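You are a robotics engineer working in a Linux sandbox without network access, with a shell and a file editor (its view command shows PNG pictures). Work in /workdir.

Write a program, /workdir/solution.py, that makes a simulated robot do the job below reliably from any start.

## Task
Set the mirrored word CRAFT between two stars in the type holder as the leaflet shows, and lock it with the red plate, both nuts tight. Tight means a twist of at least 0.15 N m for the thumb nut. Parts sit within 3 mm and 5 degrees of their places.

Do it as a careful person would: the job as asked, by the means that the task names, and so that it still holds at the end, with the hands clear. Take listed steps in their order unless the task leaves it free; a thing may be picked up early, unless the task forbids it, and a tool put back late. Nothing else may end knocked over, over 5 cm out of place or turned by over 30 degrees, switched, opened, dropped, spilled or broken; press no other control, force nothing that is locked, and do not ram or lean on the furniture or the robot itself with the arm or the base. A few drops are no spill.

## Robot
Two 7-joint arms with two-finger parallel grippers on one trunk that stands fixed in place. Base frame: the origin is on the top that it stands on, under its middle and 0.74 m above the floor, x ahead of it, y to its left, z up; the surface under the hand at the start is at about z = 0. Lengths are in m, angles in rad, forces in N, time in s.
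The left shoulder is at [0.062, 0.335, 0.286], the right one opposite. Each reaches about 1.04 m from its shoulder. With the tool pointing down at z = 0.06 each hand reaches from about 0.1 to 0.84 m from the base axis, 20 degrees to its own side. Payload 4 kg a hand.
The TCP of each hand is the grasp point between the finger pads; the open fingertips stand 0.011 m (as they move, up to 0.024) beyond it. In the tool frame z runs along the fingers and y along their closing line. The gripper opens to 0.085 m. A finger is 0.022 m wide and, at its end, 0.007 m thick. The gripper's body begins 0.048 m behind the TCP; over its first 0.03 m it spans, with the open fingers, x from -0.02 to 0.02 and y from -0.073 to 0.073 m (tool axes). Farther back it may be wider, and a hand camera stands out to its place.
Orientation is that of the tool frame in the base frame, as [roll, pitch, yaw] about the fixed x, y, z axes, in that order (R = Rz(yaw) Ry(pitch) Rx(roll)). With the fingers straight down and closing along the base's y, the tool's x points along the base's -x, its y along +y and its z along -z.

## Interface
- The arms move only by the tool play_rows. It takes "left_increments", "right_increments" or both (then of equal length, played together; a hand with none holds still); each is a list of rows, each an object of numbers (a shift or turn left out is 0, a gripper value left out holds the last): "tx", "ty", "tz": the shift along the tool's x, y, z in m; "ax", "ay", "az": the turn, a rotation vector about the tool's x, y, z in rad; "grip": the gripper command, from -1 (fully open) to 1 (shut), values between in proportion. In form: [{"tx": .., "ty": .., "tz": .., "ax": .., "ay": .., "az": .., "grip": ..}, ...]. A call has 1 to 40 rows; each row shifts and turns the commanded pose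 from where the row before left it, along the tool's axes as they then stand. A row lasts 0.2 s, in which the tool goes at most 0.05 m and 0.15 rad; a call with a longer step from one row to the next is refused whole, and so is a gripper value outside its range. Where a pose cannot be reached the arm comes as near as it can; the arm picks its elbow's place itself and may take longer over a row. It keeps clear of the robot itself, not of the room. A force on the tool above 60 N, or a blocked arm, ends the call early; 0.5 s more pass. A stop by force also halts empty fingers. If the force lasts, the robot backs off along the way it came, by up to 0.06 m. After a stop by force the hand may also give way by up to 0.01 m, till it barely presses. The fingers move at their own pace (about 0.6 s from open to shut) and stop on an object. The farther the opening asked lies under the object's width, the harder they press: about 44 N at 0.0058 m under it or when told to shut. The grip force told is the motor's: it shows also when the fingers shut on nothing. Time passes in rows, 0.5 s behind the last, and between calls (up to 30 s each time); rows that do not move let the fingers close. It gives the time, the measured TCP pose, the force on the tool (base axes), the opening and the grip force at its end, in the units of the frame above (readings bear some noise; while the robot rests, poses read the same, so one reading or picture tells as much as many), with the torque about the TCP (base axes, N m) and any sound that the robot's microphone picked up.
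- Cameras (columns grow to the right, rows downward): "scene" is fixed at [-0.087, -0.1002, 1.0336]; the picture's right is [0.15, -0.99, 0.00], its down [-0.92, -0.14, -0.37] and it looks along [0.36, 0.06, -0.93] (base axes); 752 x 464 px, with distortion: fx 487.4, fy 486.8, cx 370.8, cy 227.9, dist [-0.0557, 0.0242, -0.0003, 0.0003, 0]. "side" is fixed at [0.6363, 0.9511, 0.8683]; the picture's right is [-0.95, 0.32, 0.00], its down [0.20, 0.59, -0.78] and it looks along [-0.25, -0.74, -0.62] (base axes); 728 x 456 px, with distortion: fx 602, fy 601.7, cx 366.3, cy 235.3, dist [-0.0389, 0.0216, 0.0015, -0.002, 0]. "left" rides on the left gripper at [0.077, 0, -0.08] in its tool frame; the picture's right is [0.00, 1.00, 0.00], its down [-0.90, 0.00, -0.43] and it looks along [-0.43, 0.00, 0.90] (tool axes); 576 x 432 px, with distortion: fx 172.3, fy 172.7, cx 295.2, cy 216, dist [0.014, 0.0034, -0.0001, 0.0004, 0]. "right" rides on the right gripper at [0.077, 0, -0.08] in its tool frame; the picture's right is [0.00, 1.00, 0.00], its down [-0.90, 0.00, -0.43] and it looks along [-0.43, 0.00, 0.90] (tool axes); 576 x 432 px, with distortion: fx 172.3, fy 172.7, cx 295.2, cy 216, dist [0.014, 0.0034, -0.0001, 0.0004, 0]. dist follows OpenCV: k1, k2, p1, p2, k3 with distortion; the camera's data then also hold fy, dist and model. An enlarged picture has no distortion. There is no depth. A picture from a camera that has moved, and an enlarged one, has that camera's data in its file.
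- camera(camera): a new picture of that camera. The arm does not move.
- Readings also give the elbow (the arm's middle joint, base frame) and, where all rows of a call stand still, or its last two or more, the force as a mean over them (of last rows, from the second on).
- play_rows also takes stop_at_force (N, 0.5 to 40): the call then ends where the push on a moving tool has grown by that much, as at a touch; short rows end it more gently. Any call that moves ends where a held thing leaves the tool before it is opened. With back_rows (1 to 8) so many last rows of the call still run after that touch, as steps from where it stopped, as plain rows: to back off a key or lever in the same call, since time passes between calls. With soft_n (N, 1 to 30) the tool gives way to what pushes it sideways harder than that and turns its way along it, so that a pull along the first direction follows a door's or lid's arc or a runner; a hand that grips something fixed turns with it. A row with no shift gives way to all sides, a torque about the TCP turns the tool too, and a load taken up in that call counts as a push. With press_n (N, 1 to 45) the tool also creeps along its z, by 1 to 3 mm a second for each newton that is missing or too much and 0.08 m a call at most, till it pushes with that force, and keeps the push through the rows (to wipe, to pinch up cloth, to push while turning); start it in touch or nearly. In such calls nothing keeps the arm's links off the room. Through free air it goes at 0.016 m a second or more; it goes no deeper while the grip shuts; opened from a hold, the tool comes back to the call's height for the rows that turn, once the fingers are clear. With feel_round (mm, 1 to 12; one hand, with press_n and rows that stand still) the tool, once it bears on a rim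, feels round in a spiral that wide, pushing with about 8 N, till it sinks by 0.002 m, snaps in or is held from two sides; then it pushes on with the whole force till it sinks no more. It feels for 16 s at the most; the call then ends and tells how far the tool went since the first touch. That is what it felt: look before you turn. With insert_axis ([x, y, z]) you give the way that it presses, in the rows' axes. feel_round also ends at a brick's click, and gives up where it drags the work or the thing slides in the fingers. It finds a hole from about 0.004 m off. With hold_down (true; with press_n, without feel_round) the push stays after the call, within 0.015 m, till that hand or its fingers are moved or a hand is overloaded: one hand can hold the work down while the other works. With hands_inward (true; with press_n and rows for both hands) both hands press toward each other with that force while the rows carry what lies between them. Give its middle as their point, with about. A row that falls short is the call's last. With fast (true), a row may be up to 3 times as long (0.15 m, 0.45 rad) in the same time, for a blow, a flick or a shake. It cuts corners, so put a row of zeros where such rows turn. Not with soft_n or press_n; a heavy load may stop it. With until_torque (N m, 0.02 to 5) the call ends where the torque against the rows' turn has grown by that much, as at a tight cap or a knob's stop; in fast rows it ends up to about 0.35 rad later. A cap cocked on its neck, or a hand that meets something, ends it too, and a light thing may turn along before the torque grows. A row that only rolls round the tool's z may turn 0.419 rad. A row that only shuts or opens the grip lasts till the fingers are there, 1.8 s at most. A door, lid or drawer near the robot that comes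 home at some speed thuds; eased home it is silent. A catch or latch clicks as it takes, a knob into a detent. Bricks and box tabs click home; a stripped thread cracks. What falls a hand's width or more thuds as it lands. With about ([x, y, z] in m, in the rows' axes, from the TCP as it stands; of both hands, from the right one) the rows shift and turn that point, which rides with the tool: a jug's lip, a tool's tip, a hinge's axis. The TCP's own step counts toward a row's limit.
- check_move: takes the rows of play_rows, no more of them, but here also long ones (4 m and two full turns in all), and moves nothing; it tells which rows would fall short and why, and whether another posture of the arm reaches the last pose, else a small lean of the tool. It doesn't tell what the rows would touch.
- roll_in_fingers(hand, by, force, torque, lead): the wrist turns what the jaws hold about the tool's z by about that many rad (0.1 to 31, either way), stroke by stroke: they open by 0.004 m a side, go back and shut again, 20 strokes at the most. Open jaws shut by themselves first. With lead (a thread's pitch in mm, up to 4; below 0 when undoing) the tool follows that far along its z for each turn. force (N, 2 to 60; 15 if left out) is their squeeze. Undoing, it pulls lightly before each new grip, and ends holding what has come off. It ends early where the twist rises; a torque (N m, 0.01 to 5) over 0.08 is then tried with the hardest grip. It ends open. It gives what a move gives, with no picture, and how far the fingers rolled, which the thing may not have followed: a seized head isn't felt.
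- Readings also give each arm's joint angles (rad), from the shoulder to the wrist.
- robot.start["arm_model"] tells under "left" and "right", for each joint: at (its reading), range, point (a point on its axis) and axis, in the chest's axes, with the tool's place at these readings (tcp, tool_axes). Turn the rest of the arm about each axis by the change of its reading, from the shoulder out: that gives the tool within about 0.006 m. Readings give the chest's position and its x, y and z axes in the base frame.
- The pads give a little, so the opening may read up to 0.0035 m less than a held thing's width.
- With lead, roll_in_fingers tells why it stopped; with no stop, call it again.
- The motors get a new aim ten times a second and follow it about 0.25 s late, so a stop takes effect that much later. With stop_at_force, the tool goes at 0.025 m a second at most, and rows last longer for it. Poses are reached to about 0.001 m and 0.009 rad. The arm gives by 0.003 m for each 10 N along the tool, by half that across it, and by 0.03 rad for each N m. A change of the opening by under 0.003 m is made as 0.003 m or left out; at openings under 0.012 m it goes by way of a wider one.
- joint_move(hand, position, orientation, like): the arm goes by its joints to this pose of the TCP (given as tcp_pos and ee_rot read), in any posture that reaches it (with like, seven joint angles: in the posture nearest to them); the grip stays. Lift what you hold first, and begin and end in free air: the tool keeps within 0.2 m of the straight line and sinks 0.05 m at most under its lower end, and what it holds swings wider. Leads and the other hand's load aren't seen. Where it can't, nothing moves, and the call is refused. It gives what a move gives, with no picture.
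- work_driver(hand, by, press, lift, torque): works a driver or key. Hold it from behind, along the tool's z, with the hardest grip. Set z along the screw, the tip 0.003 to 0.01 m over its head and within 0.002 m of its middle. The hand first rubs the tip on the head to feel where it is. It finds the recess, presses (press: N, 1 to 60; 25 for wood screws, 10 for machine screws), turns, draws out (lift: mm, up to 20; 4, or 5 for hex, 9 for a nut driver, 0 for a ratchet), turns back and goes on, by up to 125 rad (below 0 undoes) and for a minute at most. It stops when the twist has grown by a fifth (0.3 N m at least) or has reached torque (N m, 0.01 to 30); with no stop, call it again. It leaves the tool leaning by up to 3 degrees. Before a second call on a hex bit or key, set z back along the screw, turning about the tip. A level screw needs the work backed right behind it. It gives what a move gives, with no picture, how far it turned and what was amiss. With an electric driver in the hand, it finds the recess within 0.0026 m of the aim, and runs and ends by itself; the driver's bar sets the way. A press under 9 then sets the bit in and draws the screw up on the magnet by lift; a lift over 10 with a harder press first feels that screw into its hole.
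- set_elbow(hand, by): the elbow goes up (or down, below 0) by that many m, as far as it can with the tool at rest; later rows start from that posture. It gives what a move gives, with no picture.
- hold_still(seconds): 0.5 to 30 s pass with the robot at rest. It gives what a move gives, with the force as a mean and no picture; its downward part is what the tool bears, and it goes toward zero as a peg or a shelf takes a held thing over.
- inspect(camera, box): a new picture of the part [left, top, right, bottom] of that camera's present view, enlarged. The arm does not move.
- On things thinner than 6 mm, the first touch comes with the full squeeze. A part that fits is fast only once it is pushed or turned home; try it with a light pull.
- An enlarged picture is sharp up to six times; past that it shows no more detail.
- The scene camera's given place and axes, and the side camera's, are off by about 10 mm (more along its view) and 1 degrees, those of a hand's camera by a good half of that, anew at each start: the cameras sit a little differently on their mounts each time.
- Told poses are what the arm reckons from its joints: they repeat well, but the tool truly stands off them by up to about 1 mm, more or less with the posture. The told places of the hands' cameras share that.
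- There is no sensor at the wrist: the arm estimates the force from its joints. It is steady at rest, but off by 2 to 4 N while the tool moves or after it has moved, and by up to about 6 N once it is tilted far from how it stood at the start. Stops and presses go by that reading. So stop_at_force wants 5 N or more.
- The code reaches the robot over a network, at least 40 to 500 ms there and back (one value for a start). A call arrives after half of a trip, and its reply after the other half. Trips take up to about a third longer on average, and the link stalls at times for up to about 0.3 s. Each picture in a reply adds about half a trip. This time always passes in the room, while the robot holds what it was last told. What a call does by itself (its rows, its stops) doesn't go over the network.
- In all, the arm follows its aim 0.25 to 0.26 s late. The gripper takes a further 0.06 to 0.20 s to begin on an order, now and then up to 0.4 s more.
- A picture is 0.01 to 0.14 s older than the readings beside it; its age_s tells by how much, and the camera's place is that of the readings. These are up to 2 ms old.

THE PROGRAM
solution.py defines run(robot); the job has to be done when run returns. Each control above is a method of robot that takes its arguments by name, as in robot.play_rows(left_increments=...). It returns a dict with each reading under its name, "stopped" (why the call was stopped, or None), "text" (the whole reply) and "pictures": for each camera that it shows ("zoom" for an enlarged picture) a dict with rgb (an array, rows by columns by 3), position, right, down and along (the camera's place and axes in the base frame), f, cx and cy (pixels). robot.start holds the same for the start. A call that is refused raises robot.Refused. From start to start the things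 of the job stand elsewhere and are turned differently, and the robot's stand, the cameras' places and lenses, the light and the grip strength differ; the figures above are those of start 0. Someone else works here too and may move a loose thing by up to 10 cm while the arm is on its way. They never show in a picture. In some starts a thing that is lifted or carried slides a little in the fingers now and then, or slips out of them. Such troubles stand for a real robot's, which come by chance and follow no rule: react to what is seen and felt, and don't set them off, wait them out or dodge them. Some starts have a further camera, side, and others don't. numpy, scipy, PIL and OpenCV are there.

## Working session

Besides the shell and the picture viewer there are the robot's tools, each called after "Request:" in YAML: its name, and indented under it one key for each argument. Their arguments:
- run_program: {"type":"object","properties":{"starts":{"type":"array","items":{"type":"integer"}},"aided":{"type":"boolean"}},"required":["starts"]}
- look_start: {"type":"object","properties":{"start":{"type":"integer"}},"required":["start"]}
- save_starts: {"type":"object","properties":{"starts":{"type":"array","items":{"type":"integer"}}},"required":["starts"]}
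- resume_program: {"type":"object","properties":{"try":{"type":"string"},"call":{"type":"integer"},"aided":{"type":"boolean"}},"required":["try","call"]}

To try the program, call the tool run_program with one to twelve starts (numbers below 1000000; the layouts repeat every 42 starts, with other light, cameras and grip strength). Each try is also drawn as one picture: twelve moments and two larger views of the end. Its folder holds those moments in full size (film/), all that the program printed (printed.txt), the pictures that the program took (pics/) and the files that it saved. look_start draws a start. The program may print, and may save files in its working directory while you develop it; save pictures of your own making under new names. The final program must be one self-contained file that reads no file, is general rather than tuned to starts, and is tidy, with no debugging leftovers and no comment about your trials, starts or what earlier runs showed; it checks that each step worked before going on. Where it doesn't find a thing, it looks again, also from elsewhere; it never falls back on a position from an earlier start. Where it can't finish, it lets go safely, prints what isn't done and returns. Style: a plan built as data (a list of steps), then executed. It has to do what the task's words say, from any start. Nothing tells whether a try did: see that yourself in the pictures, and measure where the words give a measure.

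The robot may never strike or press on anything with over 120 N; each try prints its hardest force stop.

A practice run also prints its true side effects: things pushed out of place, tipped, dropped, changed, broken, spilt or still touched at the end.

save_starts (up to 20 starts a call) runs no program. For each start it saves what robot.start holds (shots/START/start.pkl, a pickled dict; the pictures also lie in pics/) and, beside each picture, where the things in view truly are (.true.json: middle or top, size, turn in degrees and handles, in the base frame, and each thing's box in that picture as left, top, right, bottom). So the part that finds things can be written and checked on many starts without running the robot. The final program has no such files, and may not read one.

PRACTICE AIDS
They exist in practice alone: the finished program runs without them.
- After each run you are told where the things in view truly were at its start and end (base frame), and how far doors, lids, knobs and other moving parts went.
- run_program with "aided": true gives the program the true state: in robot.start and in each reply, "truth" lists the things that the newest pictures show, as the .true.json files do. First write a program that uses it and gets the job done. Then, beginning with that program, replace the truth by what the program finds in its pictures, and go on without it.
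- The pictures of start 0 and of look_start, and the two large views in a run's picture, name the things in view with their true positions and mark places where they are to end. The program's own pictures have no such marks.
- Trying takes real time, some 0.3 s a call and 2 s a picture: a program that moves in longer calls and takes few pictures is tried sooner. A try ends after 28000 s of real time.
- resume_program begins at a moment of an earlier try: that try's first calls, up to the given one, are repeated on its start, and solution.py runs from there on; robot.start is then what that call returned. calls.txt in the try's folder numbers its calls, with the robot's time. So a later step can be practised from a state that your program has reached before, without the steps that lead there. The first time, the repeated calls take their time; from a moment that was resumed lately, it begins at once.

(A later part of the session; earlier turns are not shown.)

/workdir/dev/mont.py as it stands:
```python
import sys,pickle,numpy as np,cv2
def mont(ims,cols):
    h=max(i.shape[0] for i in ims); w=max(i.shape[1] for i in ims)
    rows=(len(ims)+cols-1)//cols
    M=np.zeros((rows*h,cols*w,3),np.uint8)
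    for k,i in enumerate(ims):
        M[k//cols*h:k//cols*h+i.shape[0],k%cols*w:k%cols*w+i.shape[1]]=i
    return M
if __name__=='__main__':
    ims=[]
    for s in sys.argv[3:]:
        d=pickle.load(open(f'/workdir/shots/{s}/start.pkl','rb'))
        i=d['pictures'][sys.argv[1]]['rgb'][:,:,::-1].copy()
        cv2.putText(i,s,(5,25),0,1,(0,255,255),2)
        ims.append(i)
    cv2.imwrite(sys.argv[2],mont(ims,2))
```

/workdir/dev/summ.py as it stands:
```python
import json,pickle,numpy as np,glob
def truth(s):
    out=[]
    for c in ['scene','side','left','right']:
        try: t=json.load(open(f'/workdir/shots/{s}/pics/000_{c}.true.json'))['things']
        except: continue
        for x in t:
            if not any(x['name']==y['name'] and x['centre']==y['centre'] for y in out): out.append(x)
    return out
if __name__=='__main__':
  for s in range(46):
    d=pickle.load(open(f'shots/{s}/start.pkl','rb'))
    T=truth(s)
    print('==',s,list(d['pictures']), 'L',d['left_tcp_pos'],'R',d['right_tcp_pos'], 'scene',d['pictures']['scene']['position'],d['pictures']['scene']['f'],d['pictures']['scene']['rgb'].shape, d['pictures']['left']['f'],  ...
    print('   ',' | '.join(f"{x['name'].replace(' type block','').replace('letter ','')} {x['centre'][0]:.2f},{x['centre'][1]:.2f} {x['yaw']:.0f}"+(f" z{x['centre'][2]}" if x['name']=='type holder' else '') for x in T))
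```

```bash
cd /workdir; python3 dev/summ.py | cut -c1-520 | head -100
```

```text
== 0 ['scene', 'right', 'left', 'side'] L [0.5405, 0.0533, 0.3063] R [0.443, -0.4299, 0.3184] scene [-0.087  -0.1002  1.0336] 487.4 (464, 752, 3) 172.3 (432, 576, 3)
    type holder 0.24,-0.09 -173 z0.019 | star 0.34,0.11 58 | t 0.28,0.05 -157 | f 0.33,0.29 39 | a 0.34,0.03 11 | r 0.36,0.36 128 | c 0.17,0.00 -129 | star 0.21,0.17 -134 | keeper plate 0.34,-0.31 -107 | thumb nut 0.15,-0.18 -32 | thumb nut 0.20,-0.26 -55 | leaflet 0.59,0.03 -88 | plate rest 0.34,-0.31 -107 | l 0.34,0.22 -87 | eraser 0.67,-0.55 -104 | k 0.27,0.16 -93
== 1 ['scene', 'right', 'left', 'side'] L [0.4155, 0.6271, 0.2976] R [0.3749, 0.0312, 0.2759] scene [-0.0037  0.1201  1.0628] 543.6 (464, 752, 3) 172.3 (432, 576, 3)
    type holder 0.34,0.09 -88 z0.019 | star 0.47,0.26 -19 | t 0.24,0.14 65 | f 0.09,0.13 -167 | a 0.23,0.48 -158 | r 0.37,0.52 -140 | c 0.17,0.36 -74 | star 0.22,0.43 160 | keeper plate 0.42,-0.09 -91 | thumb nut 0.25,0.10 110 | thumb nut 0.17,-0.15 -68 | plate rest 0.42,-0.09 -91 | leaflet 0.64,0.21 -105 | l 0.39,0.37 -87 | k 0.32,0.31 -93
== 2 ['scene', 'right', 'left', 'side'] L [0.373, -0.0452, 0.2812] R [0.4704, -0.5871, 0.2487] scene [ 0.0659 -0.1224  1.0521] 555.9 (464, 752, 3) 172.3 (432, 576, 3)
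    type holder 0.33,-0.17 -93 z0.019 | star 0.37,0.26 -172 | t 0.33,0.04 70 | f 0.18,-0.13 -24 | a 0.21,-0.28 8 | r 0.41,-0.04 32 | c 0.26,-0.09 -178 | star 0.24,0.02 71 | keeper plate 0.43,-0.31 -91 | thumb nut 0.22,-0.23 102 | thumb nut 0.19,-0.34 -124 | k 0.32,0.11 -93 | leaflet 0.64,-0.09 -74 | l 0.39,0.17 -87 | eraser 0.72,-0.60 -104 | plate rest 0.43,-0.31 -91
== 3 ['scene', 'right', 'left', 'side'] L [0.4564, 0.2957, 0.2585] R [0.4533, -0.0749, 0.3311] scene [0.1091 0.2081 0.9697] 401.0 (464, 752, 3) 172.3 (432, 576, 3)
    type holder 0.27,0.04 -90 z0.019 | star 0.17,0.37 -159 | t 0.43,0.12 -178 | f 0.42,0.23 -160 | a 0.14,0.04 -19 | r 0.07,0.07 -74 | c 0.22,0.27 -85 | star 0.35,0.08 178 | keeper plate 0.38,-0.08 -107 | thumb nut 0.19,-0.00 -84 | thumb nut 0.29,-0.22 -80 | leaflet 0.59,0.13 -99 | l 0.34,0.37 -87 | k 0.27,0.31 -93 | plate rest 0.38,-0.08 -107
== 4 ['scene', 'right', 'left', 'side'] L [0.4042, 0.2202, 0.2768] R [0.4434, -0.1214, 0.2532] scene [ 0.0785 -0.0795  1.0318] 593.0 (464, 752, 3) 172.3 (432, 576, 3)
    type holder 0.28,-0.05 -86 z0.019 | star 0.36,0.08 -166 | t 0.44,0.28 115 | f 0.36,-0.02 -5 | a 0.06,0.13 75 | r 0.12,0.02 -175 | c 0.12,0.26 88 | star 0.21,0.19 76 | keeper plate 0.41,-0.18 -106 | thumb nut 0.09,-0.10 -96 | thumb nut 0.19,-0.12 -117 | leaflet 0.62,-0.02 -81 | plate rest 0.41,-0.18 -106 | l 0.34,0.27 -87 | k 0.27,0.21 -93
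== 5 ['scene', 'right', 'left', 'side'] L [0.4355, 0.1474, 0.2821] R [0.4307, -0.162, 0.2756] scene [0.659  0.193  0.9707] 554.2 (464, 752, 3) 172.3 (432, 576, 3)
    type holder 0.43,-0.02 -179 z0.019 | star 0.47,-0.10 82 | t 0.69,-0.07 81 | f 0.80,-0.14 50 | a 0.75,0.06 -62 | r 0.57,-0.08 -123 | c 0.53,-0.14 62 | star 0.54,0.25 -35 | keeper plate 0.30,-0.13 -170 | thumb nut 0.48,0.06 7 | thumb nut 0.24,0.17 177 | plate rest 0.30,-0.13 -170 | leaflet 0.64,-0.36 -171 | k 0.71,-0.02 177 | l 0.77,-0.09 -177
== 6 ['scene', 'right', 'left', 'side'] L [0.4345, 0.1512, 0.3427] R [0.4878, -0.2403, 0.3149] scene [ 0.3377 -0.1742  1.0978] 593.0 (464, 752, 3) 172.3 (432, 576, 3)
    type holder 0.52,0.01 -6 z0.019 | star 0.46,-0.10 85 | t 0.20,0.15 -169 | f 0.53,0.13 110 | a 0.46,-0.15 32 | r 0.37,0.19 -31 | c 0.41,-0.23 8 | star 0.16,0.21 154 | keeper plate 0.77,0.12 11 | thumb nut 0.59,-0.12 98 | thumb nut 0.71,-0.15 36 | leaflet 0.38,0.37 -2 | k 0.29,0.02 -3 | l 0.23,0.09 3
== 7 ['scene', 'right', 'left', 'side'] L [0.4581, 0.2914, 0.2742] R [0.4473, -0.1077, 0.2995] scene [0.2059 0.056  1.0019] 494.7 (464, 752, 3) 172.3 (432, 576, 3)
    type holder 0.33,-0.00 -87 z0.019 | star 0.17,0.24 87 | t 0.53,0.35 -93 | f 0.21,0.05 -55 | a 0.53,0.13 152 | r 0.50,0.24 90 | c 0.41,0.17 0 | star 0.48,0.37 -45 | keeper plate 0.46,-0.12 -74 | thumb nut 0.13,-0.02 97 | thumb nut 0.12,-0.08 -121 | l 0.39,0.32 -87 | plate rest 0.46,-0.12 -74 | k 0.32,0.26 -93 | leaflet 0.69,0.14 -93
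== 8 ['scene', 'right', 'left', 'side'] L [0.4203, 0.1867, 0.35] R [0.4326, -0.1569, 0.2687] scene [0.7634 0.4982 1.3359] 563.7 (464, 752, 3) 172.3 (432, 576, 3)
    type holder 0.47,-0.02 87 z0.019 | star 0.60,-0.01 -128 | t 0.81,-0.14 -77 | f 0.80,0.11 -133 | a 0.60,0.10 -126 | r 0.72,0.10 165 | c 0.77,0.22 92 | star 0.63,-0.15 -122 | keeper plate 0.30,-0.11 -160 | thumb nut 0.33,0.12 176 | thumb nut 0.33,0.18 46 | leaflet 0.43,-0.35 179 | plate rest 0.30,-0.11 -160 | k 0.71,-0.02 177 | l 0.77,-0.09 -177
== 9 ['scene', 'right', 'left', 'side'] L [0.4518, 0.085, 0.2946] R [0.3947, -0.3739, 0.3315] scene [0.0495 0.0943 1.0203] 561.3 (464, 752, 3) 172.3 (432, 576, 3)
    type holder 0.33,-0.19 -96 z0.019 | star 0.29,0.03 -65 | t 0.57,0.27 107 | f 0.15,0.14 7 | a 0.35,0.05 19 | r 0.21,0.08 -133 | c 0.25,-0.09 -102 | star 0.26,0.18 -75 | keeper plate 0.46,-0.27 -85 | thumb nut 0.24,-0.26 14 | thumb nut 0.19,-0.34 -66 | leaflet 0.64,0.00 -97 | l 0.39,0.17 -87 | k 0.32,0.11 -93 | plate rest 0.46,-0.27 -85
== 10 ['scene', 'right', 'left', 'side'] L [0.4341, 0.1509, 0.2933] R [0.4754, -0.2628, 0.3084] scene [-0.1504 -0.155   1.3313] 593.0 (464, 752, 3) 172.3 (432, 576, 3)
    type holder 0.32,-0.11 -88 z0.019 | star 0.48,0.05 153 | t 0.29,0.19 106 | f 0.23,0.21 -87 | a 0.18,0.08 128 | r 0.11,0.25 -55 | c 0.34,0.13 -170 | star 0.47,0.40 73 | keeper plate 0.46,-0.18 -65 | thumb nut 0.18,-0.03 123 | thumb nut 0.24,-0.22 -84 | leaflet 0.61,0.20 -88 | plate rest 0.46,-0.18 -65 | k 0.32,0.26 -93 | l 0.39,0.32 -87 | eraser 0.72,-0.45 -104
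== 11 ['scene', 'right', 'left', 'side'] L [0.4485, 0.1012, 0.2883] R [0.4715, -0.2693, 0.316] scene [ 0.3417 -0.2292  1.0262] 480.1 (464, 752, 3) 172.3 (432, 576, 3)
    type holder 0.33,-0.16 -88 z0.019 | star 0.24,-0.12 -140 | t 0.54,0.20 -79 | f 0.15,0.07 143 | a 0.45,0.00 -174 | r 0.18,-0.13 63 | c 0.34,0.24 -117 | star 0.19,0.02 -68 | keeper plate 0.43,-0.32 -90 | thumb nut 0.23,-0.19 -92 | thumb nut 0.20,-0.24 -51 | l 0.39,0.17 -87 | k 0.32,0.11 -93 | leaflet 0.59,-0.10 -93 | plate rest 0.43,-0.32 -90
== 12 ['scene', 'right', 'left', 'side'] L [0.4949, 0.2246, 0.2987] R [0.4419, -0.127, 0.2912] scene [0.3698 0.1574 1.0323] 553.4 (464, 752, 3) 172.3 (432, 576, 3)
    type holder 0.46,-0.01 -180 z0.019 | star 0.52,-0.14 -152 | t 0.70,-0.06 87 | f 0.49,0.13 122 | a 0.65,0.18 -169 | r 0.62,-0.15 20 | c 0.59,0.18 116 | star 0.64,-0.07 165 | keeper plate 0.25,-0.14 179 | thumb nut 0.29,0.11 -151 | thumb nut 0.25,0.05 -67 | leaflet 0.47,-0.35 -180 | plate rest 0.25,-0.14 179 | k 0.71,-0.02 177 | l 0.77,-0.09 -177
== 13 ['scene', 'right', 'left', 'side'] L [0.4907, 0.3902, 0.3239] R [0.457, -0.0514, 0.2681] scene [-0.0394 -0.0834  1.0567] 526.3 (464, 752, 3) 172.3 (432, 576, 3)
    type holder 0.31,0.02 -15 z0.019 | star 0.36,0.22 143 | t 0.35,0.15 -81 | f 0.23,0.35 71 | a 0.37,0.45 -148 | r 0.13,0.24 -40 | c 0.20,0.22 -18 | star 0.10,0.17 52 | keeper plate 0.42,-0.23 -101 | thumb nut 0.27,-0.16 86 | thumb nut 0.12,-0.22 -31 | leaflet 0.62,0.11 -93 | plate rest 0.42,-0.23 -101 | l 0.34,0.27 -87 | k 0.27,0.21 -93
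== 14 ['scene', 'right', 'left', 'side'] L [0.4884, 0.5177, 0.2909] R [0.3748, -0.0263, 0.2778] scene [0.0407 0.0222 1.028 ] 489.5 (464, 752, 3) 172.3 (432, 576, 3)
    type holder 0.30,0.03 -87 z0.019 | star 0.54,0.34 111 | t 0.28,0.42 130 | f 0.23,0.17 35 | a 0.46,0.31 151 | r 0.18,0.15 -152 | c 0.20,0.33 111 | star 0.39,0.17 -121 | keeper plate 0.42,-0.10 -88 | thumb nut 0.13,-0.02 -61 | thumb nut 0.27,-0.18 -75 | plate rest 0.42,-0.10 -88 | leaflet 0.64,0.05 -100 | l 0.39,0.37 -87 | k 0.32,0.31 -93
== 15 ['scene', 'right', 'left', 'side'] L [0.4985, 0.2159, 0.2833] R [0.4395, -0.134, 0.2454] scene [0.7784 0.0779 0.9732] 593.0 (464, 752, 3) 172.3 (432, 576, 3)
    type holder 0.41,-0.02 -178 z0.019 | star 0.55,-0.10 58 | t 0.41,-0.12 12 | f 0.72,-0.16 -144 | a 0.60,0.12 76 | r 0.55,-0.18 -158 | c 0.41,0.09 104 | star 0.64,-0.11 120 | keeper plate 0.27,-0.18 179 | thumb nut 0.36,0.08 114 | thumb nut 0.30,0.18 -141 | leaflet 0.52,-0.37 170 | plate rest 0.27,-0.18 179 | k 0.71,-0.02 177 | l 0.77,-0.09 -177
== 16 ['scene', 'right', 'left', 'side'] L [0.4943, 0.2258, 0.2542] R [0.4393, -0.1362, 0.2803] scene [ 0.8108 -0.1604  1.03  ] 487.7 (464, 752, 3) 172.3 (432, 576, 3)
    type holder 0.70,0.03 6 z0.019 | star 0.54,-0.04 75 | t 0.32,0.04 -75 | f 0.37,0.17 -166 | a 0.42,0.11 34 | r 0.44,-0.01 -173 | c 0.32,-0.15 -153 | star 0.55,-0.13 86 | keeper plate 0.74,0.14 4 | thumb nut 0.61,-0.09 97 | thumb nut 0.93,-0.01 -14 | leaflet 0.60,0.34 4 | k 0.39,0.02 -3 | l 0.33,0.09 3 | plate rest 0.74,0.14 4
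== 17 ['scene', 'right', 'left', 'side'] L [0.4384, 0.1376, 0.345] R [0.5175, -0.2661, 0.2554] scene [0.626  0.1641 1.0558] 386.3 (464, 752, 3) 172.3 (432, 576, 3)
    type holder 0.47,0.03 97 z0.019 | star 0.70,-0.17 -37 | t 0.62,0.10 97 | f 0.64,-0.18 -71 | a 0.60,0.03 -135 | r 0.58,-0.09 132 | c 0.82,-0.04 -136 | star 0.72,0.21 76 | keeper plate 0.22,-0.07 -179 | thumb nut 0.27,0.04 160 | thumb nut 0.34,0.02 53 | leaflet 0.63,-0.35 173 | l 0.77,-0.09 -177 | k 0.71,-0.02 177 | plate rest 0.22,-0.07 -179
== 18 ['scene', 'right', 'left', 'side'] L [0.4882, 0.2399, 0.2509] R [0.4379, -0.1409, 0.2773] scene [-0.0046  0.151   1.0499] 445.7 (464, 752, 3) 172.3 (432, 576, 3)
    type holder 0.28,0.01 -99 z0.019 | star 0.46,0.22 -59 | t 0.46,0.28 80 | f 0.32,0.36 146 | a 0.42,0.08 108 | r 0.16,0.03 -74 | c 0.14,0.26 -159 | star 0.20,0.33 -38 | keeper plate 0.41,-0.20 -104 | thumb nut 0.09,-0.08 -77 | thumb nut 0.24,-0.21 -60 | leaflet 0.63,0.22 -84 | plate rest 0.41,-0.20 -104 | l 0.34,0.32 -87 | k 0.27,0.26 -93
== 19 ['scene', 'right', 'left', 'side'] L [0.4265, 0.1713, 0.2572] R [0.4303, -0.1641, 0.2621] scene [0.7466 0.2041 1.0422] 417.6 (464, 752, 3) 172.3 (432, 576, 3)
    type holder 0.45,-0.04 178 z0.019 | star 0.70,-0.08 161 | t 0.76,-0.16 -18 | f 0.75,-0.23 113 | a 0.47,-0.11 -104 | r 0.43,0.06 30 | c 0.75,0.16 -138 | star 0.87,0.15 95 | keeper plate 0.39,-0.22 178 | thumb nut 0.44,0.10 90 | thumb nut 0.32,0.18 -153 | plate rest 0.39,-0.22 178 | leaflet 0.52,-0.41 180 | k 0.71,-0.02 177 | l 0.77,-0.09 -177
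== 20 ['scene', 'right', 'left', 'side'] L [0.5466, 0.5288, 0.2396] R [0.3751, 0.0166, 0.286] scene [0.0296 0.0602 1.0239] 593.0 (464, 752, 3) 172.3 (432, 576, 3)
    type holder 0.29,0.09 -89 z0.019 | star 0.14,0.01 123 | t 0.40,0.47 88 | f 0.13,0.13 -78 | a 0.44,0.27 121 | r 0.42,0.18 58 | c 0.44,0.12 -65 | star 0.36,0.26 34 | keeper plate 0.41,-0.10 -75 | thumb nut 0.08,0.03 -20 | thumb nut 0.22,-0.03 -96 | plate rest 0.41,-0.10 -75 | leaflet 0.61,0.24 -79 | l 0.34,0.37 -87 | k 0.27,0.31 -93
== 21 ['scene', 'right', 'left', 'side'] L [0.4471, 0.1049, 0.2609] R [0.4254, -0.3391, 0.3133] scene [ 0.0711 -0.1974  0.9561] 548.4 (464, 752, 3) 172.3 (432, 576, 3)
    type holder 0.33,-0.15 -97 z0.019 | star 0.12,-0.11 -135 | t 0.43,0.21 47 | f 0.21,0.19 139 | a 0.11,0.09 -49 | r 0.53,-0.26 -139 | c 0.45,-0.08 -105 | star 0.45,0.06 -133 | keeper plate 0.44,-0.29 -86 | thumb nut 0.34,-0.37 -147 | thumb nut 0.18,-0.31 -82 | l 0.39,0.17 -87 | k 0.32,0.11 -93 | leaflet 0.67,0.04 -89 | plate rest 0.44,-0.29 -86
== 22 ['scene', 'right', 'left', 'side'] L [0.4393, 0.1364, 0.3321] R [0.4199, -0.1882, 0.3433] scene [ 0.0555 -0.0662  1.0118] 571.8 (464, 752, 3) 172.3 (432, 576, 3)
    type holder 0.34,-0.10 -86 z0.019 | star 0.36,0.40 97 | t 0.48,0.28 15 | f 0.48,0.20 -8 | a 0.25,-0.01 168 | r 0.29,0.29 -133 | c 0.39,0.17 165 | star 0.46,0.10 -26 | keeper plate 0.47,-0.18 -57 | thumb nut 0.26,-0.08 -141 | thumb nut 0.22,-0.20 -69 | leaflet 0.67,0.07 -88 | plate rest 0.47,-0.18 -57 | k 0.32,0.21 -93 | l 0.39,0.27 -87
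== 23 ['scene', 'right', 'left', 'side'] L [0.4114, 0.2047, 0.3206] R [0.4223, -0.1828, 0.3315] scene [0.4791 0.2392 1.0323] 496.8 (464, 752, 3) 172.3 (432, 576, 3)
    type holder 0.39,-0.03 -179 z0.019 | star 0.64,-0.14 -107 | t 0.49,0.10 -165 | f 0.69,0.24 103 | a 0.63,-0.05 33 | r 0.63,0.17 176 | c 0.81,0.09 -174 | star 0.54,0.21 169 | keeper plate 0.24,-0.15 -179 | thumb nut 0.34,0.18 94 | thumb nut 0.23,0.03 171 | leaflet 0.46,-0.35 -174 | plate rest 0.24,-0.15 -179
== 24 ['scene', 'right', 'left', 'side'] L [0.4243, 0.1783, 0.2625] R [0.4812, -0.253, 0.2969] scene [ 0.2131 -0.0236  1.0943] 524.3 (464, 752, 3) 172.3 (432, 576, 3)
    type holder 0.27,-0.06 -86 z0.019 | star 0.32,0.19 -115 | t 0.36,0.04 -168 | f 0.39,0.25 51 | a 0.21,0.27 -71 | r 0.48,0.43 -43 | c 0.18,0.04 -13 | star 0.15,0.14 156 | keeper plate 0.39,-0.20 -88 | thumb nut 0.13,-0.09 -82 | thumb nut 0.19,-0.19 158 | leaflet 0.58,0.14 -98 | l 0.34,0.32 -87 | k 0.27,0.26 -93 | plate rest 0.39,-0.20 -88 | eraser 0.67,-0.45 -104
== 25 ['scene', 'right', 'left', 'side'] L [0.4266, 0.1718, 0.3039] R [0.4834, -0.2483, 0.2853] scene [ 0.3834 -0.0029  1.0476] 483.0 (464, 752, 3) 172.3 (432, 576, 3)
    type holder 0.34,-0.03 -90 z0.019 | star 0.42,-0.01 -123 | t 0.51,0.17 130 | f 0.24,0.00 -26 | a 0.41,0.15 -35 | r 0.32,0.41 -21 | c 0.45,0.07 141 | star 0.23,0.13 -114 | keeper plate 0.46,-0.19 -101 | thumb nut 0.20,-0.08 -94 | thumb nut 0.22,-0.17 37 | plate rest 0.46,-0.19 -101 | l 0.39,0.27 -87 | k 0.32,0.21 -93 | leaflet 0.66,0.07 -96 | eraser 0.72,-0.50 -104
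== 26 ['scene', 'right', 'left', 'side'] L [0.4179, 0.1916, 0.2849] R [0.4352, -0.148, 0.2504] scene [0.7209 0.2316 1.0165] 401.3 (464, 752, 3) 172.3 (432, 576, 3)
    type holder 0.50,-0.03 174 z0.019 | star 0.38,0.14 100 | t 0.75,0.10 -117 | f 0.75,0.20 -156 | a 0.56,0.09 175 | r 0.72,-0.10 -52 | c 0.65,0.21 -79 | star 0.68,0.15 -123 | keeper plate 0.29,-0.13 180 | thumb nut 0.48,0.17 14 | thumb nut 0.21,0.01 23 | plate rest 0.29,-0.13 180 | leaflet 0.61,-0.36 -172 | k 0.71,-0.02 177 | l 0.77,-0.09 -177
== 27 ['scene', 'right', 'left', 'side'] L [0.4356, 0.1482, 0.2806] R [0.49, -0.2361, 0.2595] scene [ 0.0347 -0.0845  0.9647] 593.0 (464, 752, 3) 172.3 (432, 576, 3)
    type holder 0.33,-0.04 -92 z0.019 | star 0.21,0.23 -109 | t 0.59,0.26 60 | f 0.21,-0.07 173 | a 0.26,0.21 96 | r 0.26,-0.10 -60 | c 0.40,-0.04 37 | star 0.10,0.22 155 | keeper plate 0.43,-0.22 -90 | thumb nut 0.21,-0.13 -154 | thumb nut 0.28,-0.28 -85 | plate rest 0.43,-0.22 -90 | l 0.39,0.27 -87 | k 0.32,0.21 -93 | leaflet 0.62,-0.00 -82 | eraser 0.72,-0.50 -104
== 28 ['scene', 'right', 'left', 'side'] L [0.4273, 0.1703, 0.3242] R [0.3963, -0.2335, 0.2945] scene [0.6397 0.0762 1.0489] 544.4 (464, 752, 3) 172.3 (432, 576, 3)
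    type holder 0.48,-0.01 -178 z0.019 | star 0.83,0.03 -107 | t 0.48,0.14 -40 | f 0.43,0.22 17 | a 0.47,-0.14 -60 | r 0.56,-0.10 177 | c 0.65,-0.19 46 | star 0.72,-0.14 85 | keeper plate 0.32,-0.13 155 | thumb nut 0.32,0.08 86 | thumb nut 0.36,0.17 -146 | leaflet 0.51,-0.38 -172 | plate rest 0.32,-0.13 155
== 29 ['scene', 'right', 'left', 'side'] L [0.4522, 0.0831, 0.2748] R [0.4853, -0.2452, 0.2426] scene [ 0.0866 -0.0481  1.0229] 580.1 (464, 752, 3) 172.3 (432, 576, 3)
    type holder 0.33,-0.11 -92 z0.019 | star 0.18,-0.14 -113 | t 0.44,0.32 178 | f 0.25,0.30 -120 | a 0.50,-0.09 154 | r 0.18,0.08 153 | c 0.30,0.12 -108 | star 0.53,0.08 -9 | keeper plate 0.47,-0.24 -120 | thumb nut 0.24,-0.10 102 | thumb nut 0.16,-0.29 -69 | plate rest 0.47,-0.24 -120 | leaflet 0.68,-0.09 -87 | l 0.39,0.22 -87 | k 0.32,0.16 -93
== 30 ['scene', 'right', 'left', 'side'] L [0.4691, 0.2749, 0.3115] R [0.439, -0.1368, 0.3169] scene [0.023  0.0717 1.0816] 452.2 (464, 752, 3) 172.3 (432, 576, 3)
    type holder 0.28,-0.04 -91 z0.019 | star 0.26,0.20 -138 | t 0.33,0.18 147 | f 0.35,0.06 -141 | a 0.21,0.36 -106 | r 0.23,0.43 -90 | c 0.09,0.09 7 | star 0.17,0.41 102 | keeper plate 0.40,-0.16 -98 | thumb nut 0.14,-0.10 -97 | thumb nut 0.11,-0.21 85 | leaflet 0.58,0.09 -97 | plate rest 0.40,-0.16 -98 | l 0.34,0.32 -87 | k 0.27,0.26 -93
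== 31 ['scene', 'right', 'left', 'side'] L [0.4883, 0.3847, 0.3412] R [0.3685, -0.0733, 0.3227] scene [ 0.0435 -0.0151  1.0876] 498.9 (464, 752, 3) 172.3 (432, 576, 3)
    type holder 0.28,0.04 -90 z0.019 | star 0.31,0.51 105 | t 0.41,0.26 4 | f 0.39,0.36 48 | a 0.37,0.19 -78 | r 0.08,0.06 -83 | c 0.18,0.07 99 | star 0.12,0.26 150 | keeper plate 0.41,-0.18 -107 | thumb nut 0.17,0.01 -6 | thumb nut 0.10,-0.11 86 | plate rest 0.41,-0.18 -107 | leaflet 0.61,0.17 -93 | l 0.34,0.32 -87 | k 0.27,0.26 -93
== 32 ['scene', 'right', 'left', 'side'] L [0.4535, 0.4328, 0.3436] R [0.3756, 0.0119, 0.3012] scene [4.000e-04 4.400e-03 9.919e-01] 482.8 (464, 752, 3) 172.3 (432, 576, 3)
    type holder 0.33,0.04 84 z0.019 | star 0.43,0.18 78 | t 0.22,0.42 -32 | f 0.19,0.23 18 | a 0.49,0.23 69 | r 0.34,0.44 125 | c 0.28,0.50 61 | star 0.33,0.26 170 | keeper plate 0.49,-0.01 -102 | thumb nut 0.16,0.06 -86 | thumb nut 0.20,-0.13 -115 | plate rest 0.49,-0.01 -102 | l 0.39,0.37 -87 | k 0.32,0.31 -93 | leaflet 0.69,0.07 -93
== 33 ['scene', 'right', 'left', 'side'] L [0.4391, 0.1368, 0.2624] R [0.489, -0.2376, 0.2806] scene [ 0.0607 -0.295   0.9707] 490.4 (464, 752, 3) 172.3 (432, 576, 3)
    type holder 0.23,-0.06 -90 z0.019 | star -0.04,0.18 -24 | t 0.18,0.36 29 | f 0.38,0.08 175 | a 0.12,-0.07 39 | r 0.12,0.22 -69 | c 0.10,0.05 154 | star 0.27,0.22 -19 | keeper plate 0.36,-0.15 -93 | thumb nut 0.13,-0.17 -14 | thumb nut 0.24,-0.31 -59 | leaflet 0.55,-0.03 -82 | plate rest 0.36,-0.15 -93 | l 0.29,0.27 -87 | k 0.22,0.21 -93 | eraser 0.62,-0.50 -104
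== 34 ['scene', 'right', 'left', 'side'] L [0.4607, 0.2875, 0.2685] R [0.4519, -0.0848, 0.3462] scene [-0.2019  0.1842  1.4344] 593.0 (464, 752, 3) 172.3 (432, 576, 3)
    type holder 0.29,-0.02 -93 z0.019 | star 0.19,0.08 81 | t 0.02,0.16 -149 | f 0.10,0.18 -81 | a 0.18,-0.04 105 | r 0.44,0.31 -37 | c 0.18,0.51 -19 | star 0.23,0.45 71 | keeper plate 0.38,-0.12 -88 | thumb nut 0.13,-0.05 67 | thumb nut 0.12,-0.21 36 | l 0.34,0.32 -87 | leaflet 0.55,-0.00 -94 | k 0.27,0.26 -93 | plate rest 0.38,-0.12 -88
== 35 ['scene', 'right', 'left', 'side'] L [0.403, 0.2215, 0.3366] R [0.4994, -0.2159, 0.3064] scene [ 0.0836 -0.2125  0.986 ] 549.0 (464, 752, 3) 172.3 (432, 576, 3)
    type holder 0.32,-0.06 -90 z0.019 | star 0.55,0.23 127 | t 0.47,0.26 178 | f 0.43,-0.01 99 | a 0.34,0.28 34 | r 0.19,0.03 -90 | c 0.26,-0.01 69 | star 0.51,0.39 -63 | keeper plate 0.46,-0.16 -56 | thumb nut 0.18,-0.13 61 | thumb nut 0.24,-0.29 -109 | plate rest 0.46,-0.16 -56 | l 0.39,0.27 -87 | k 0.32,0.21 -93 | leaflet 0.69,-0.03 -90
== 36 ['scene', 'right', 'left', 'side'] L [0.3764, 0.0051, 0.2689] R [0.4129, -0.4721, 0.3208] scene [-0.0103 -0.1523  1.0136] 529.9 (464, 752, 3) 172.3 (432, 576, 3)
    type holder 0.35,-0.14 -90 z0.019 | star 0.17,0.32 -134 | t 0.47,-0.00 -140 | f 0.29,0.07 130 | a 0.23,-0.11 -109 | r 0.18,-0.02 -146 | c 0.29,-0.03 75 | star 0.38,0.16 -63 | keeper plate 0.48,-0.26 -83 | thumb nut 0.13,-0.08 -28 | thumb nut 0.12,-0.28 138 | k 0.32,0.16 -93 | leaflet 0.65,0.07 -85 | l 0.39,0.22 -87 | plate rest 0.48,-0.26 -83 | eraser 0.72,-0.55 -104
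== 37 ['scene', 'right', 'left', 'side'] L [0.4962, 0.2218, 0.2775] R [0.4443, -0.1175, 0.2667] scene [0.0133 0.1245 0.9923] 498.9 (464, 752, 3) 172.3 (432, 576, 3)
    type holder 0.31,-0.08 -90 z0.019 | star 0.12,0.05 76 | t 0.28,0.32 -96 | f 0.34,0.16 118 | a 0.54,0.25 -127 | r 0.21,-0.06 21 | c 0.25,0.20 24 | star 0.40,0.04 -43 | keeper plate 0.42,-0.16 -85 | thumb nut 0.24,-0.16 -126 | thumb nut 0.14,-0.27 -116 | plate rest 0.42,-0.16 -85 | leaflet 0.65,-0.03 -104 | l 0.39,0.27 -87 | k 0.32,0.21 -93
== 38 ['scene', 'right', 'left', 'side'] L [0.5022, 0.2069, 0.2713] R [0.4855, -0.2443, 0.3219] scene [0.6188 0.2397 1.006 ] 454.1 (464, 752, 3) 172.3 (432, 576, 3)
    type holder 0.41,-0.03 176 z0.019 | star 0.73,-0.16 172 | t 0.55,0.12 -72 | f 0.58,0.06 -173 | a 0.65,0.09 129 | r 0.61,-0.15 -40 | c 0.76,0.00 109 | star 0.52,-0.16 64 | keeper plate 0.29,-0.13 178 | thumb nut 0.48,0.11 -154 | thumb nut 0.25,0.05 -165 | leaflet 0.44,-0.34 165 | plate rest 0.29,-0.13 178 | k 0.71,-0.02 177 | l 0.77,-0.09 -177
== 39 ['scene', 'right', 'left', 'side'] L [0.4522, 0.0844, 0.2739] R [0.4742, -0.3901, 0.3312] scene [0.0759 0.069  0.9521] 552.1 (464, 752, 3) 172.3 (432, 576, 3)
    type holder 0.34,-0.19 -94 z0.019 | star 0.22,-0.07 -126 | t 0.44,0.10 30 | f 0.27,0.09 95 | a 0.42,0.24 -175 | r 0.39,0.04 93 | c 0.45,-0.05 160 | star 0.20,-0.01 93 | keeper plate 0.47,-0.24 -97 | thumb nut 0.24,-0.28 8 | thumb nut 0.27,-0.43 -110 | l 0.39,0.17 -87 | k 0.32,0.11 -93 | leaflet 0.69,-0.04 -91 | plate rest 0.47,-0.24 -97
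== 40 ['scene', 'right', 'left', 'side'] L [0.4383, 0.1384, 0.258] R [0.4378, -0.141, 0.3093] scene [ 0.1686 -0.1089  1.072 ] 522.7 (464, 752, 3) 172.3 (432, 576, 3)
    type holder 0.36,-0.09 4 z0.019 | star 0.40,0.41 99 | t 0.45,0.23 -80 | f 0.41,0.03 -64 | a 0.24,0.32 104 | r 0.18,0.07 -83 | c 0.49,0.17 -52 | star 0.34,0.05 7 | keeper plate 0.35,-0.33 -59 | thumb nut 0.18,-0.16 57 | thumb nut 0.13,-0.22 -108 | l 0.39,0.22 -87 | k 0.32,0.16 -93 | leaflet 0.67,0.04 -93 | plate rest 0.35,-0.33 -59
== 41 ['scene', 'right', 'left', 'side'] L [0.4522, 0.3018, 0.2815] R [0.4533, -0.0775, 0.3084] scene [0.0088 0.043  1.0137] 489.8 (464, 752, 3) 172.3 (432, 576, 3)
    type holder 0.32,0.03 81 z0.019 | star 0.46,0.19 -84 | t 0.34,0.36 22 | f 0.14,0.11 162 | a 0.48,0.47 -151 | r 0.17,0.27 134 | c 0.22,0.07 92 | star 0.45,0.04 136 | keeper plate 0.46,-0.12 -90 | thumb nut 0.17,-0.03 -97 | thumb nut 0.14,-0.19 169 | l 0.39,0.32 -87 | k 0.32,0.26 -93 | plate rest 0.46,-0.12 -90 | leaflet 0.65,0.16 -102
== 42 ['scene', 'right', 'left', 'side'] L [0.4577, 0.0428, 0.2605] R [0.5203, -0.4331, 0.2908] scene [-0.0363 -0.1254  1.0933] 552.2 (464, 752, 3) 172.3 (432, 576, 3)
    type holder 0.24,-0.09 -173 z0.019 | star 0.34,0.11 58 | t 0.28,0.05 -157 | f 0.33,0.29 39 | a 0.34,0.03 11 | r 0.36,0.36 128 | c 0.17,0.00 -129 | star 0.21,0.17 -134 | keeper plate 0.34,-0.31 -107 | thumb nut 0.15,-0.18 -32 | thumb nut 0.20,-0.26 -55 | leaflet 0.59,0.03 -88 | l 0.34,0.22 -87 | k 0.27,0.16 -93 | eraser 0.67,-0.55 -104 | plate rest 0.34,-0.31 -107
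== 43 ['scene', 'right', 'left', 'side'] L [0.4856, 0.5151, 0.2797] R [0.3745, 0.0344, 0.3139] scene [ 0.0171 -0.0272  1.0119] 475.6 (464, 752, 3) 172.3 (432, 576, 3)
    type holder 0.34,0.09 -88 z0.019 | star 0.47,0.26 -19 | t 0.24,0.14 65 | f 0.09,0.13 -167 | a 0.23,0.48 -158 | r 0.37,0.52 -140 | c 0.17,0.36 -74 | star 0.23,0.43 160 | keeper plate 0.42,-0.09 -91 | thumb nut 0.25,0.10 110 | thumb nut 0.17,-0.15 -68 | l 0.39,0.37 -87 | plate rest 0.42,-0.09 -91 | k 0.32,0.31 -93 | leaflet 0.64,0.21 -105
== 44 ['scene', 'right', 'left', 'side'] L [0.5418, -0.0444, 0.2813] R [0.379, -0.499, 0.3229] scene [ 0.0362 -0.1893  0.9934] 526.6 (464, 752, 3) 172.3 (432, 576, 3)
    type holder 0.33,-0.17 -93 z0.019 | star 0.37,0.26 -172 | t 0.33,0.04 70 | f 0.18,-0.13 -24 | a 0.21,-0.28 8 | r 0.41,-0.04 32 | c 0.26,-0.09 -178 | star 0.24,0.02 71 | keeper plate 0.43,-0.31 -91 | thumb nut 0.22,-0.23 102 | thumb nut 0.19,-0.34 -124 | leaflet 0.64,-0.09 -74 | plate rest 0.43,-0.31 -91 | l 0.39,0.17 -87 | k 0.32,0.11 -93
== 45 ['scene', 'right', 'left', 'side'] L [0.3978, 0.2312, 0.3357] R [0.522, -0.1503, 0.2409] scene [-0.051   0.0416  0.9313] 593.0 (464, 752, 3) 172.3 (432, 576, 3)
    type holder 0.27,0.04 -90 z0.019 | star 0.17,0.37 -159 | t 0.43,0.12 -178 | f 0.42,0.23 -160 | a 0.14,0.04 -19 | r 0.07,0.07 -74 | c 0.22,0.27 -85 | star 0.35,0.08 178 | keeper plate 0.38,-0.08 -107 | thumb nut 0.19,-0.00 -84 | thumb nut 0.29,-0.22 -80 | plate rest 0.38,-0.08 -107 | leaflet 0.59,0.13 -99 | k 0.27,0.31 -93 | l 0.34,0.37 -87 | eraser 0.67,-0.40 -104
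```

View /workdir/start0/pics/000_scene.png

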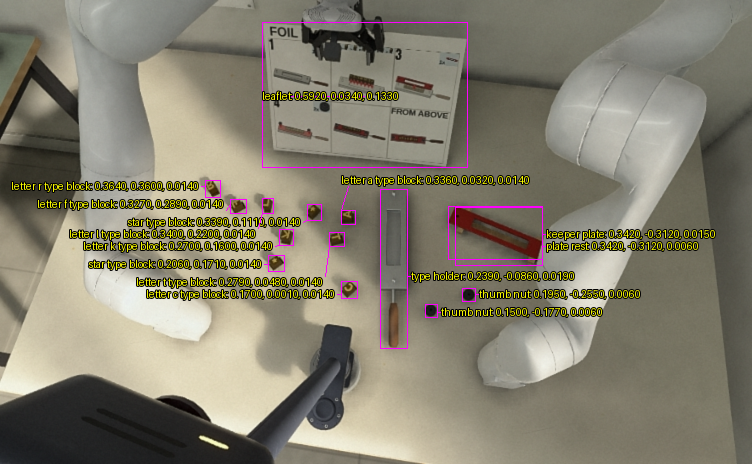

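```bash
cd /workdir; python3 - <<'E'
import pickle,cv2,sys,numpy as np
sys.path.insert(0,'dev')
from mont import mont
L=pickle.load(open('runs/007_start0/log.pkl','rb'))
for i,e in enumerate(L): print(i,e['cam'],e['tag'],e['box'],np.round(e['read']['left_tcp_pos'],3),end=' | ')
d=pickle.load(open('shots/0/start.pkl','rb'))
print(); print({k:(v if k!='rgb' else v.shape) for k,v in d['pictures']['left'].items()})
print([k for k in d]); print(d['arm_model']['left'])
print({k:(v if k!='rgb' else v.shape) for k,v in L[3]['pic'].items()})
E
```

```text
0 left letter c [247, 96, 343, 168] [0.17  0.079 0.068] | 1 left letter c [246, 200, 342, 272] [0.169 0.002 0.068] | 2 left letter t [246, 96, 342, 168] [0.279 0.126 0.068] | 3 left letter t [246, 201, 342, 273] [0.278 0.048 0.068] | 4 left letter a [246, 95, 342, 167] [0.336 0.11  0.068] | 5 left letter a [246, 201, 342, 273] [0.335 0.032 0.068] | 6 left star [246, 97, 342, 169] [0.339 0.188 0.068] | 7 left star [247, 201, 343, 273] [0.339 0.112 0.067] | 8 left letter k [245, 96, 341, 168] [0.27  0.238 0.068] | 9 left letter k [247, 201, 343, 273] [0.27  0.16  0.068] | 10 left letter l [246, 96, 342, 168] [0.34  0.298 0.068] | 11 left letter l [246, 201, 342, 273] [0.34  0.22  0.068] | 12 left letter f [246, 97, 342, 169] [0.327 0.366 0.068] | 13 left letter f [246, 202, 342, 274] [0.327 0.289 0.068] | 14 left letter r [246, 97, 342, 169] [0.364 0.437 0.068] | 15 left letter r [247, 201, 343, 273] [0.364 0.36  0.068] | 16 left holder [150, 25, 438, 241] [ 0.292 -0.002  0.141] | 17 left holder-0.1 [245, 97, 341, 169] [0.391 0.01  0.065] | 18 left holder-0.1 [245, 198, 341, 270] [ 0.399 -0.067  0.065] | 19 left holder-0.064 [245, 97, 341, 169] [0.355 0.006 0.065] | 20 left holder-0.064 [245, 198, 341, 270] [ 0.364 -0.071  0.065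] | 21 left holder0 [245, 96, 341, 168] [ 0.291 -0.002  0.065] | 22 left holder0 [245, 198, 341, 270] [ 0.3   -0.079  0.066] | 23 left holder0.064 [245, 96, 341, 168] [ 0.228 -0.009  0.065] | 24 left holder0.064 [245, 197, 341, 269] [ 0.237 -0.086  0.065] | 25 left holder0.1 [245, 95, 341, 167] [ 0.192 -0.013  0.065] | 26 left holder0.1 [246, 198, 342, 270] [ 0.201 -0.09   0.065] | 27 left holder0.1 [246, 199, 342, 271] [ 0.201 -0.09   0.065] | 28 left holder0.064 [247, 199, 343, 271] [ 0.237 -0.086  0.065] | 29 left holder-0.064 [247, 199, 343, 271] [ 0.364 -0.071  0.065] | 30 left holder-0.1 [246, 199, 342, 271] [ 0.399 -0.066  0.065] | 31 left holder-0.1 [246, 197, 342, 269] [ 0.4   -0.066  0.065] | 32 left holder-0.064 [247, 197, 343, 269] [ 0.364 -0.07   0.065] | 33 left holder0.064 [247, 197, 343, 269] [ 0.237 -0.086  0.065] | 34 left holder0.1 [247, 197, 343, 269] [ 0.201 -0.09   0.065] | 35 left handle [199, 129, 391, 273] [ 0.122 -0.1    0.14 ] | 36 left nut [245, 95, 341, 167] [ 0.11  -0.11   0.052] | 37 left nut [246, 178, 342, 250] [ 0.139 -0.159  0.052] | 38 left plate-0.1 [244, 96, 340, 168] [ 0.37  -0.139  0.063] | 39 left plate-0.1 [244, 198, 340, 270] [ 0.369 -0.216  0.063] | 40 left plate-0.064 [244, 97, 340, 169] [ 0.359 -0.174  0.063] | 41 left plate-0.064 [244, 198, 340, 270] [ 0.359 -0.251  0.063] | 42 left plate0 [243, 96, 339, 168] [ 0.34  -0.234  0.062] | 43 left plate [149, 25, 437, 241] [ 0.34  -0.235  0.138] | 44 left pole None [0.248 0.1   0.25 ] | 45 left pole [264, 221, 408, 329] [0.248 0.1   0.25 ] | 46 side pole [420, 120, 600, 240] [0.248 0.1   0.25 ] | 
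{'position': array([0.4634, 0.0534, 0.3877]), 'right': array([-6.e-04,  1.e+00, -6.e-04]), 'down': array([9.026e-01, 8.000e-04, 4.303e-01]), 'along': array([ 4.303e-01, -3.000e-04, -9.026e-01]), 'f': 172.3, 'cx': 295.2, 'cy': 216.0, 'fy': 172.7, 'dist': array([ 0.014 ,  0.0034, -0.0001,  0.0004,  0.    ]), 'model': 'radial', 'age_s': 0.026, 'rgb': (432, 576, 3)}
['stopped', 'text', 'time', 'left_tcp_pos', 'left_ee_rot', 'left_wrist_force', 'left_wrist_torque', 'left_grip_width', 'left_finger_force', 'left_joint angles', 'left_elbow', 'right_tcp_pos', 'right_ee_rot', 'right_wrist_force', 'right_wrist_torque', 'right_grip_width', 'right_finger_force', 'right_joint angles', 'right_elbow', 'chest position', 'chest axes', 'pictures', 'arm_model']
{'at': [0.3358, 0.64333, -0.4002, 0.99868, 0.23597, 1.54008, 2.47313], 'range': [[-3.05433, 3.05433], [-2.19911, 2.19911], [-3.05433, 3.05433], [0.03491, 2.53073], [-3.05433, 3.05433], [-2.04204, 2.04204], [-3.05433, 3.05433]], 'point': [[0.06, 0.33, -0.1283], [0.0618, 0.3351, 0.0], [0.183, 0.2995, 0.1684], [0.2983, 0.2531, 0.3382], [0.4579, 0.1189, 0.3332], [0.5408, 0.053, 0.3299], [0.5406, 0.0529, 0.1624]], 'axis': [[0.0, 0.0, -1.0], [0.3295, 0.9442, 0.0], [0.5663, -0.1976, 0.8001], [0.5977, 0.7669, -0.2337], [0.7837, -0.6204, -0.0313], [0.6207, 0.7841, 0.0001], [-0.0003, 0.0004, -1.0]], 'slides': [False, False, False, False, False, False, False], 'tcp': [0.5406, 0.053, 0.0204], 'tool_axes': [[-1.0, 0.0012, 0.0003], [0.0012, 1.0, 0.0004], [-0.0003, 0.0004, -1.0]]}
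{'position': array([ 0.2784, -0.0285,  0.1491]), 'right': array([-1.    ,  0.002 ,  0.0033]), 'down': array([0.0032, 0.9024, 0.4308]), 'along': array([-0.0021,  0.4308, -0.9024]), 'f': 1035.2, 'cx': 295.2, 'cy': 91.8, 'age_s': 0.04, 'rgb': (435, 576, 3)}
```

```bash
cd /workdir; python3 - <<'E'
import pickle,cv2,sys,numpy as np
sys.path.insert(0,'dev')
from mont import mont
L=pickle.load(open('runs/007_start0/log.pkl','rb'))
cv2.imwrite('v/a.png',mont([L[i]['pic']['rgb'][:,:,::-1] for i in (7,15,16,29,30,37,39,43,33)],3))
E
```

```text
(no output)
```

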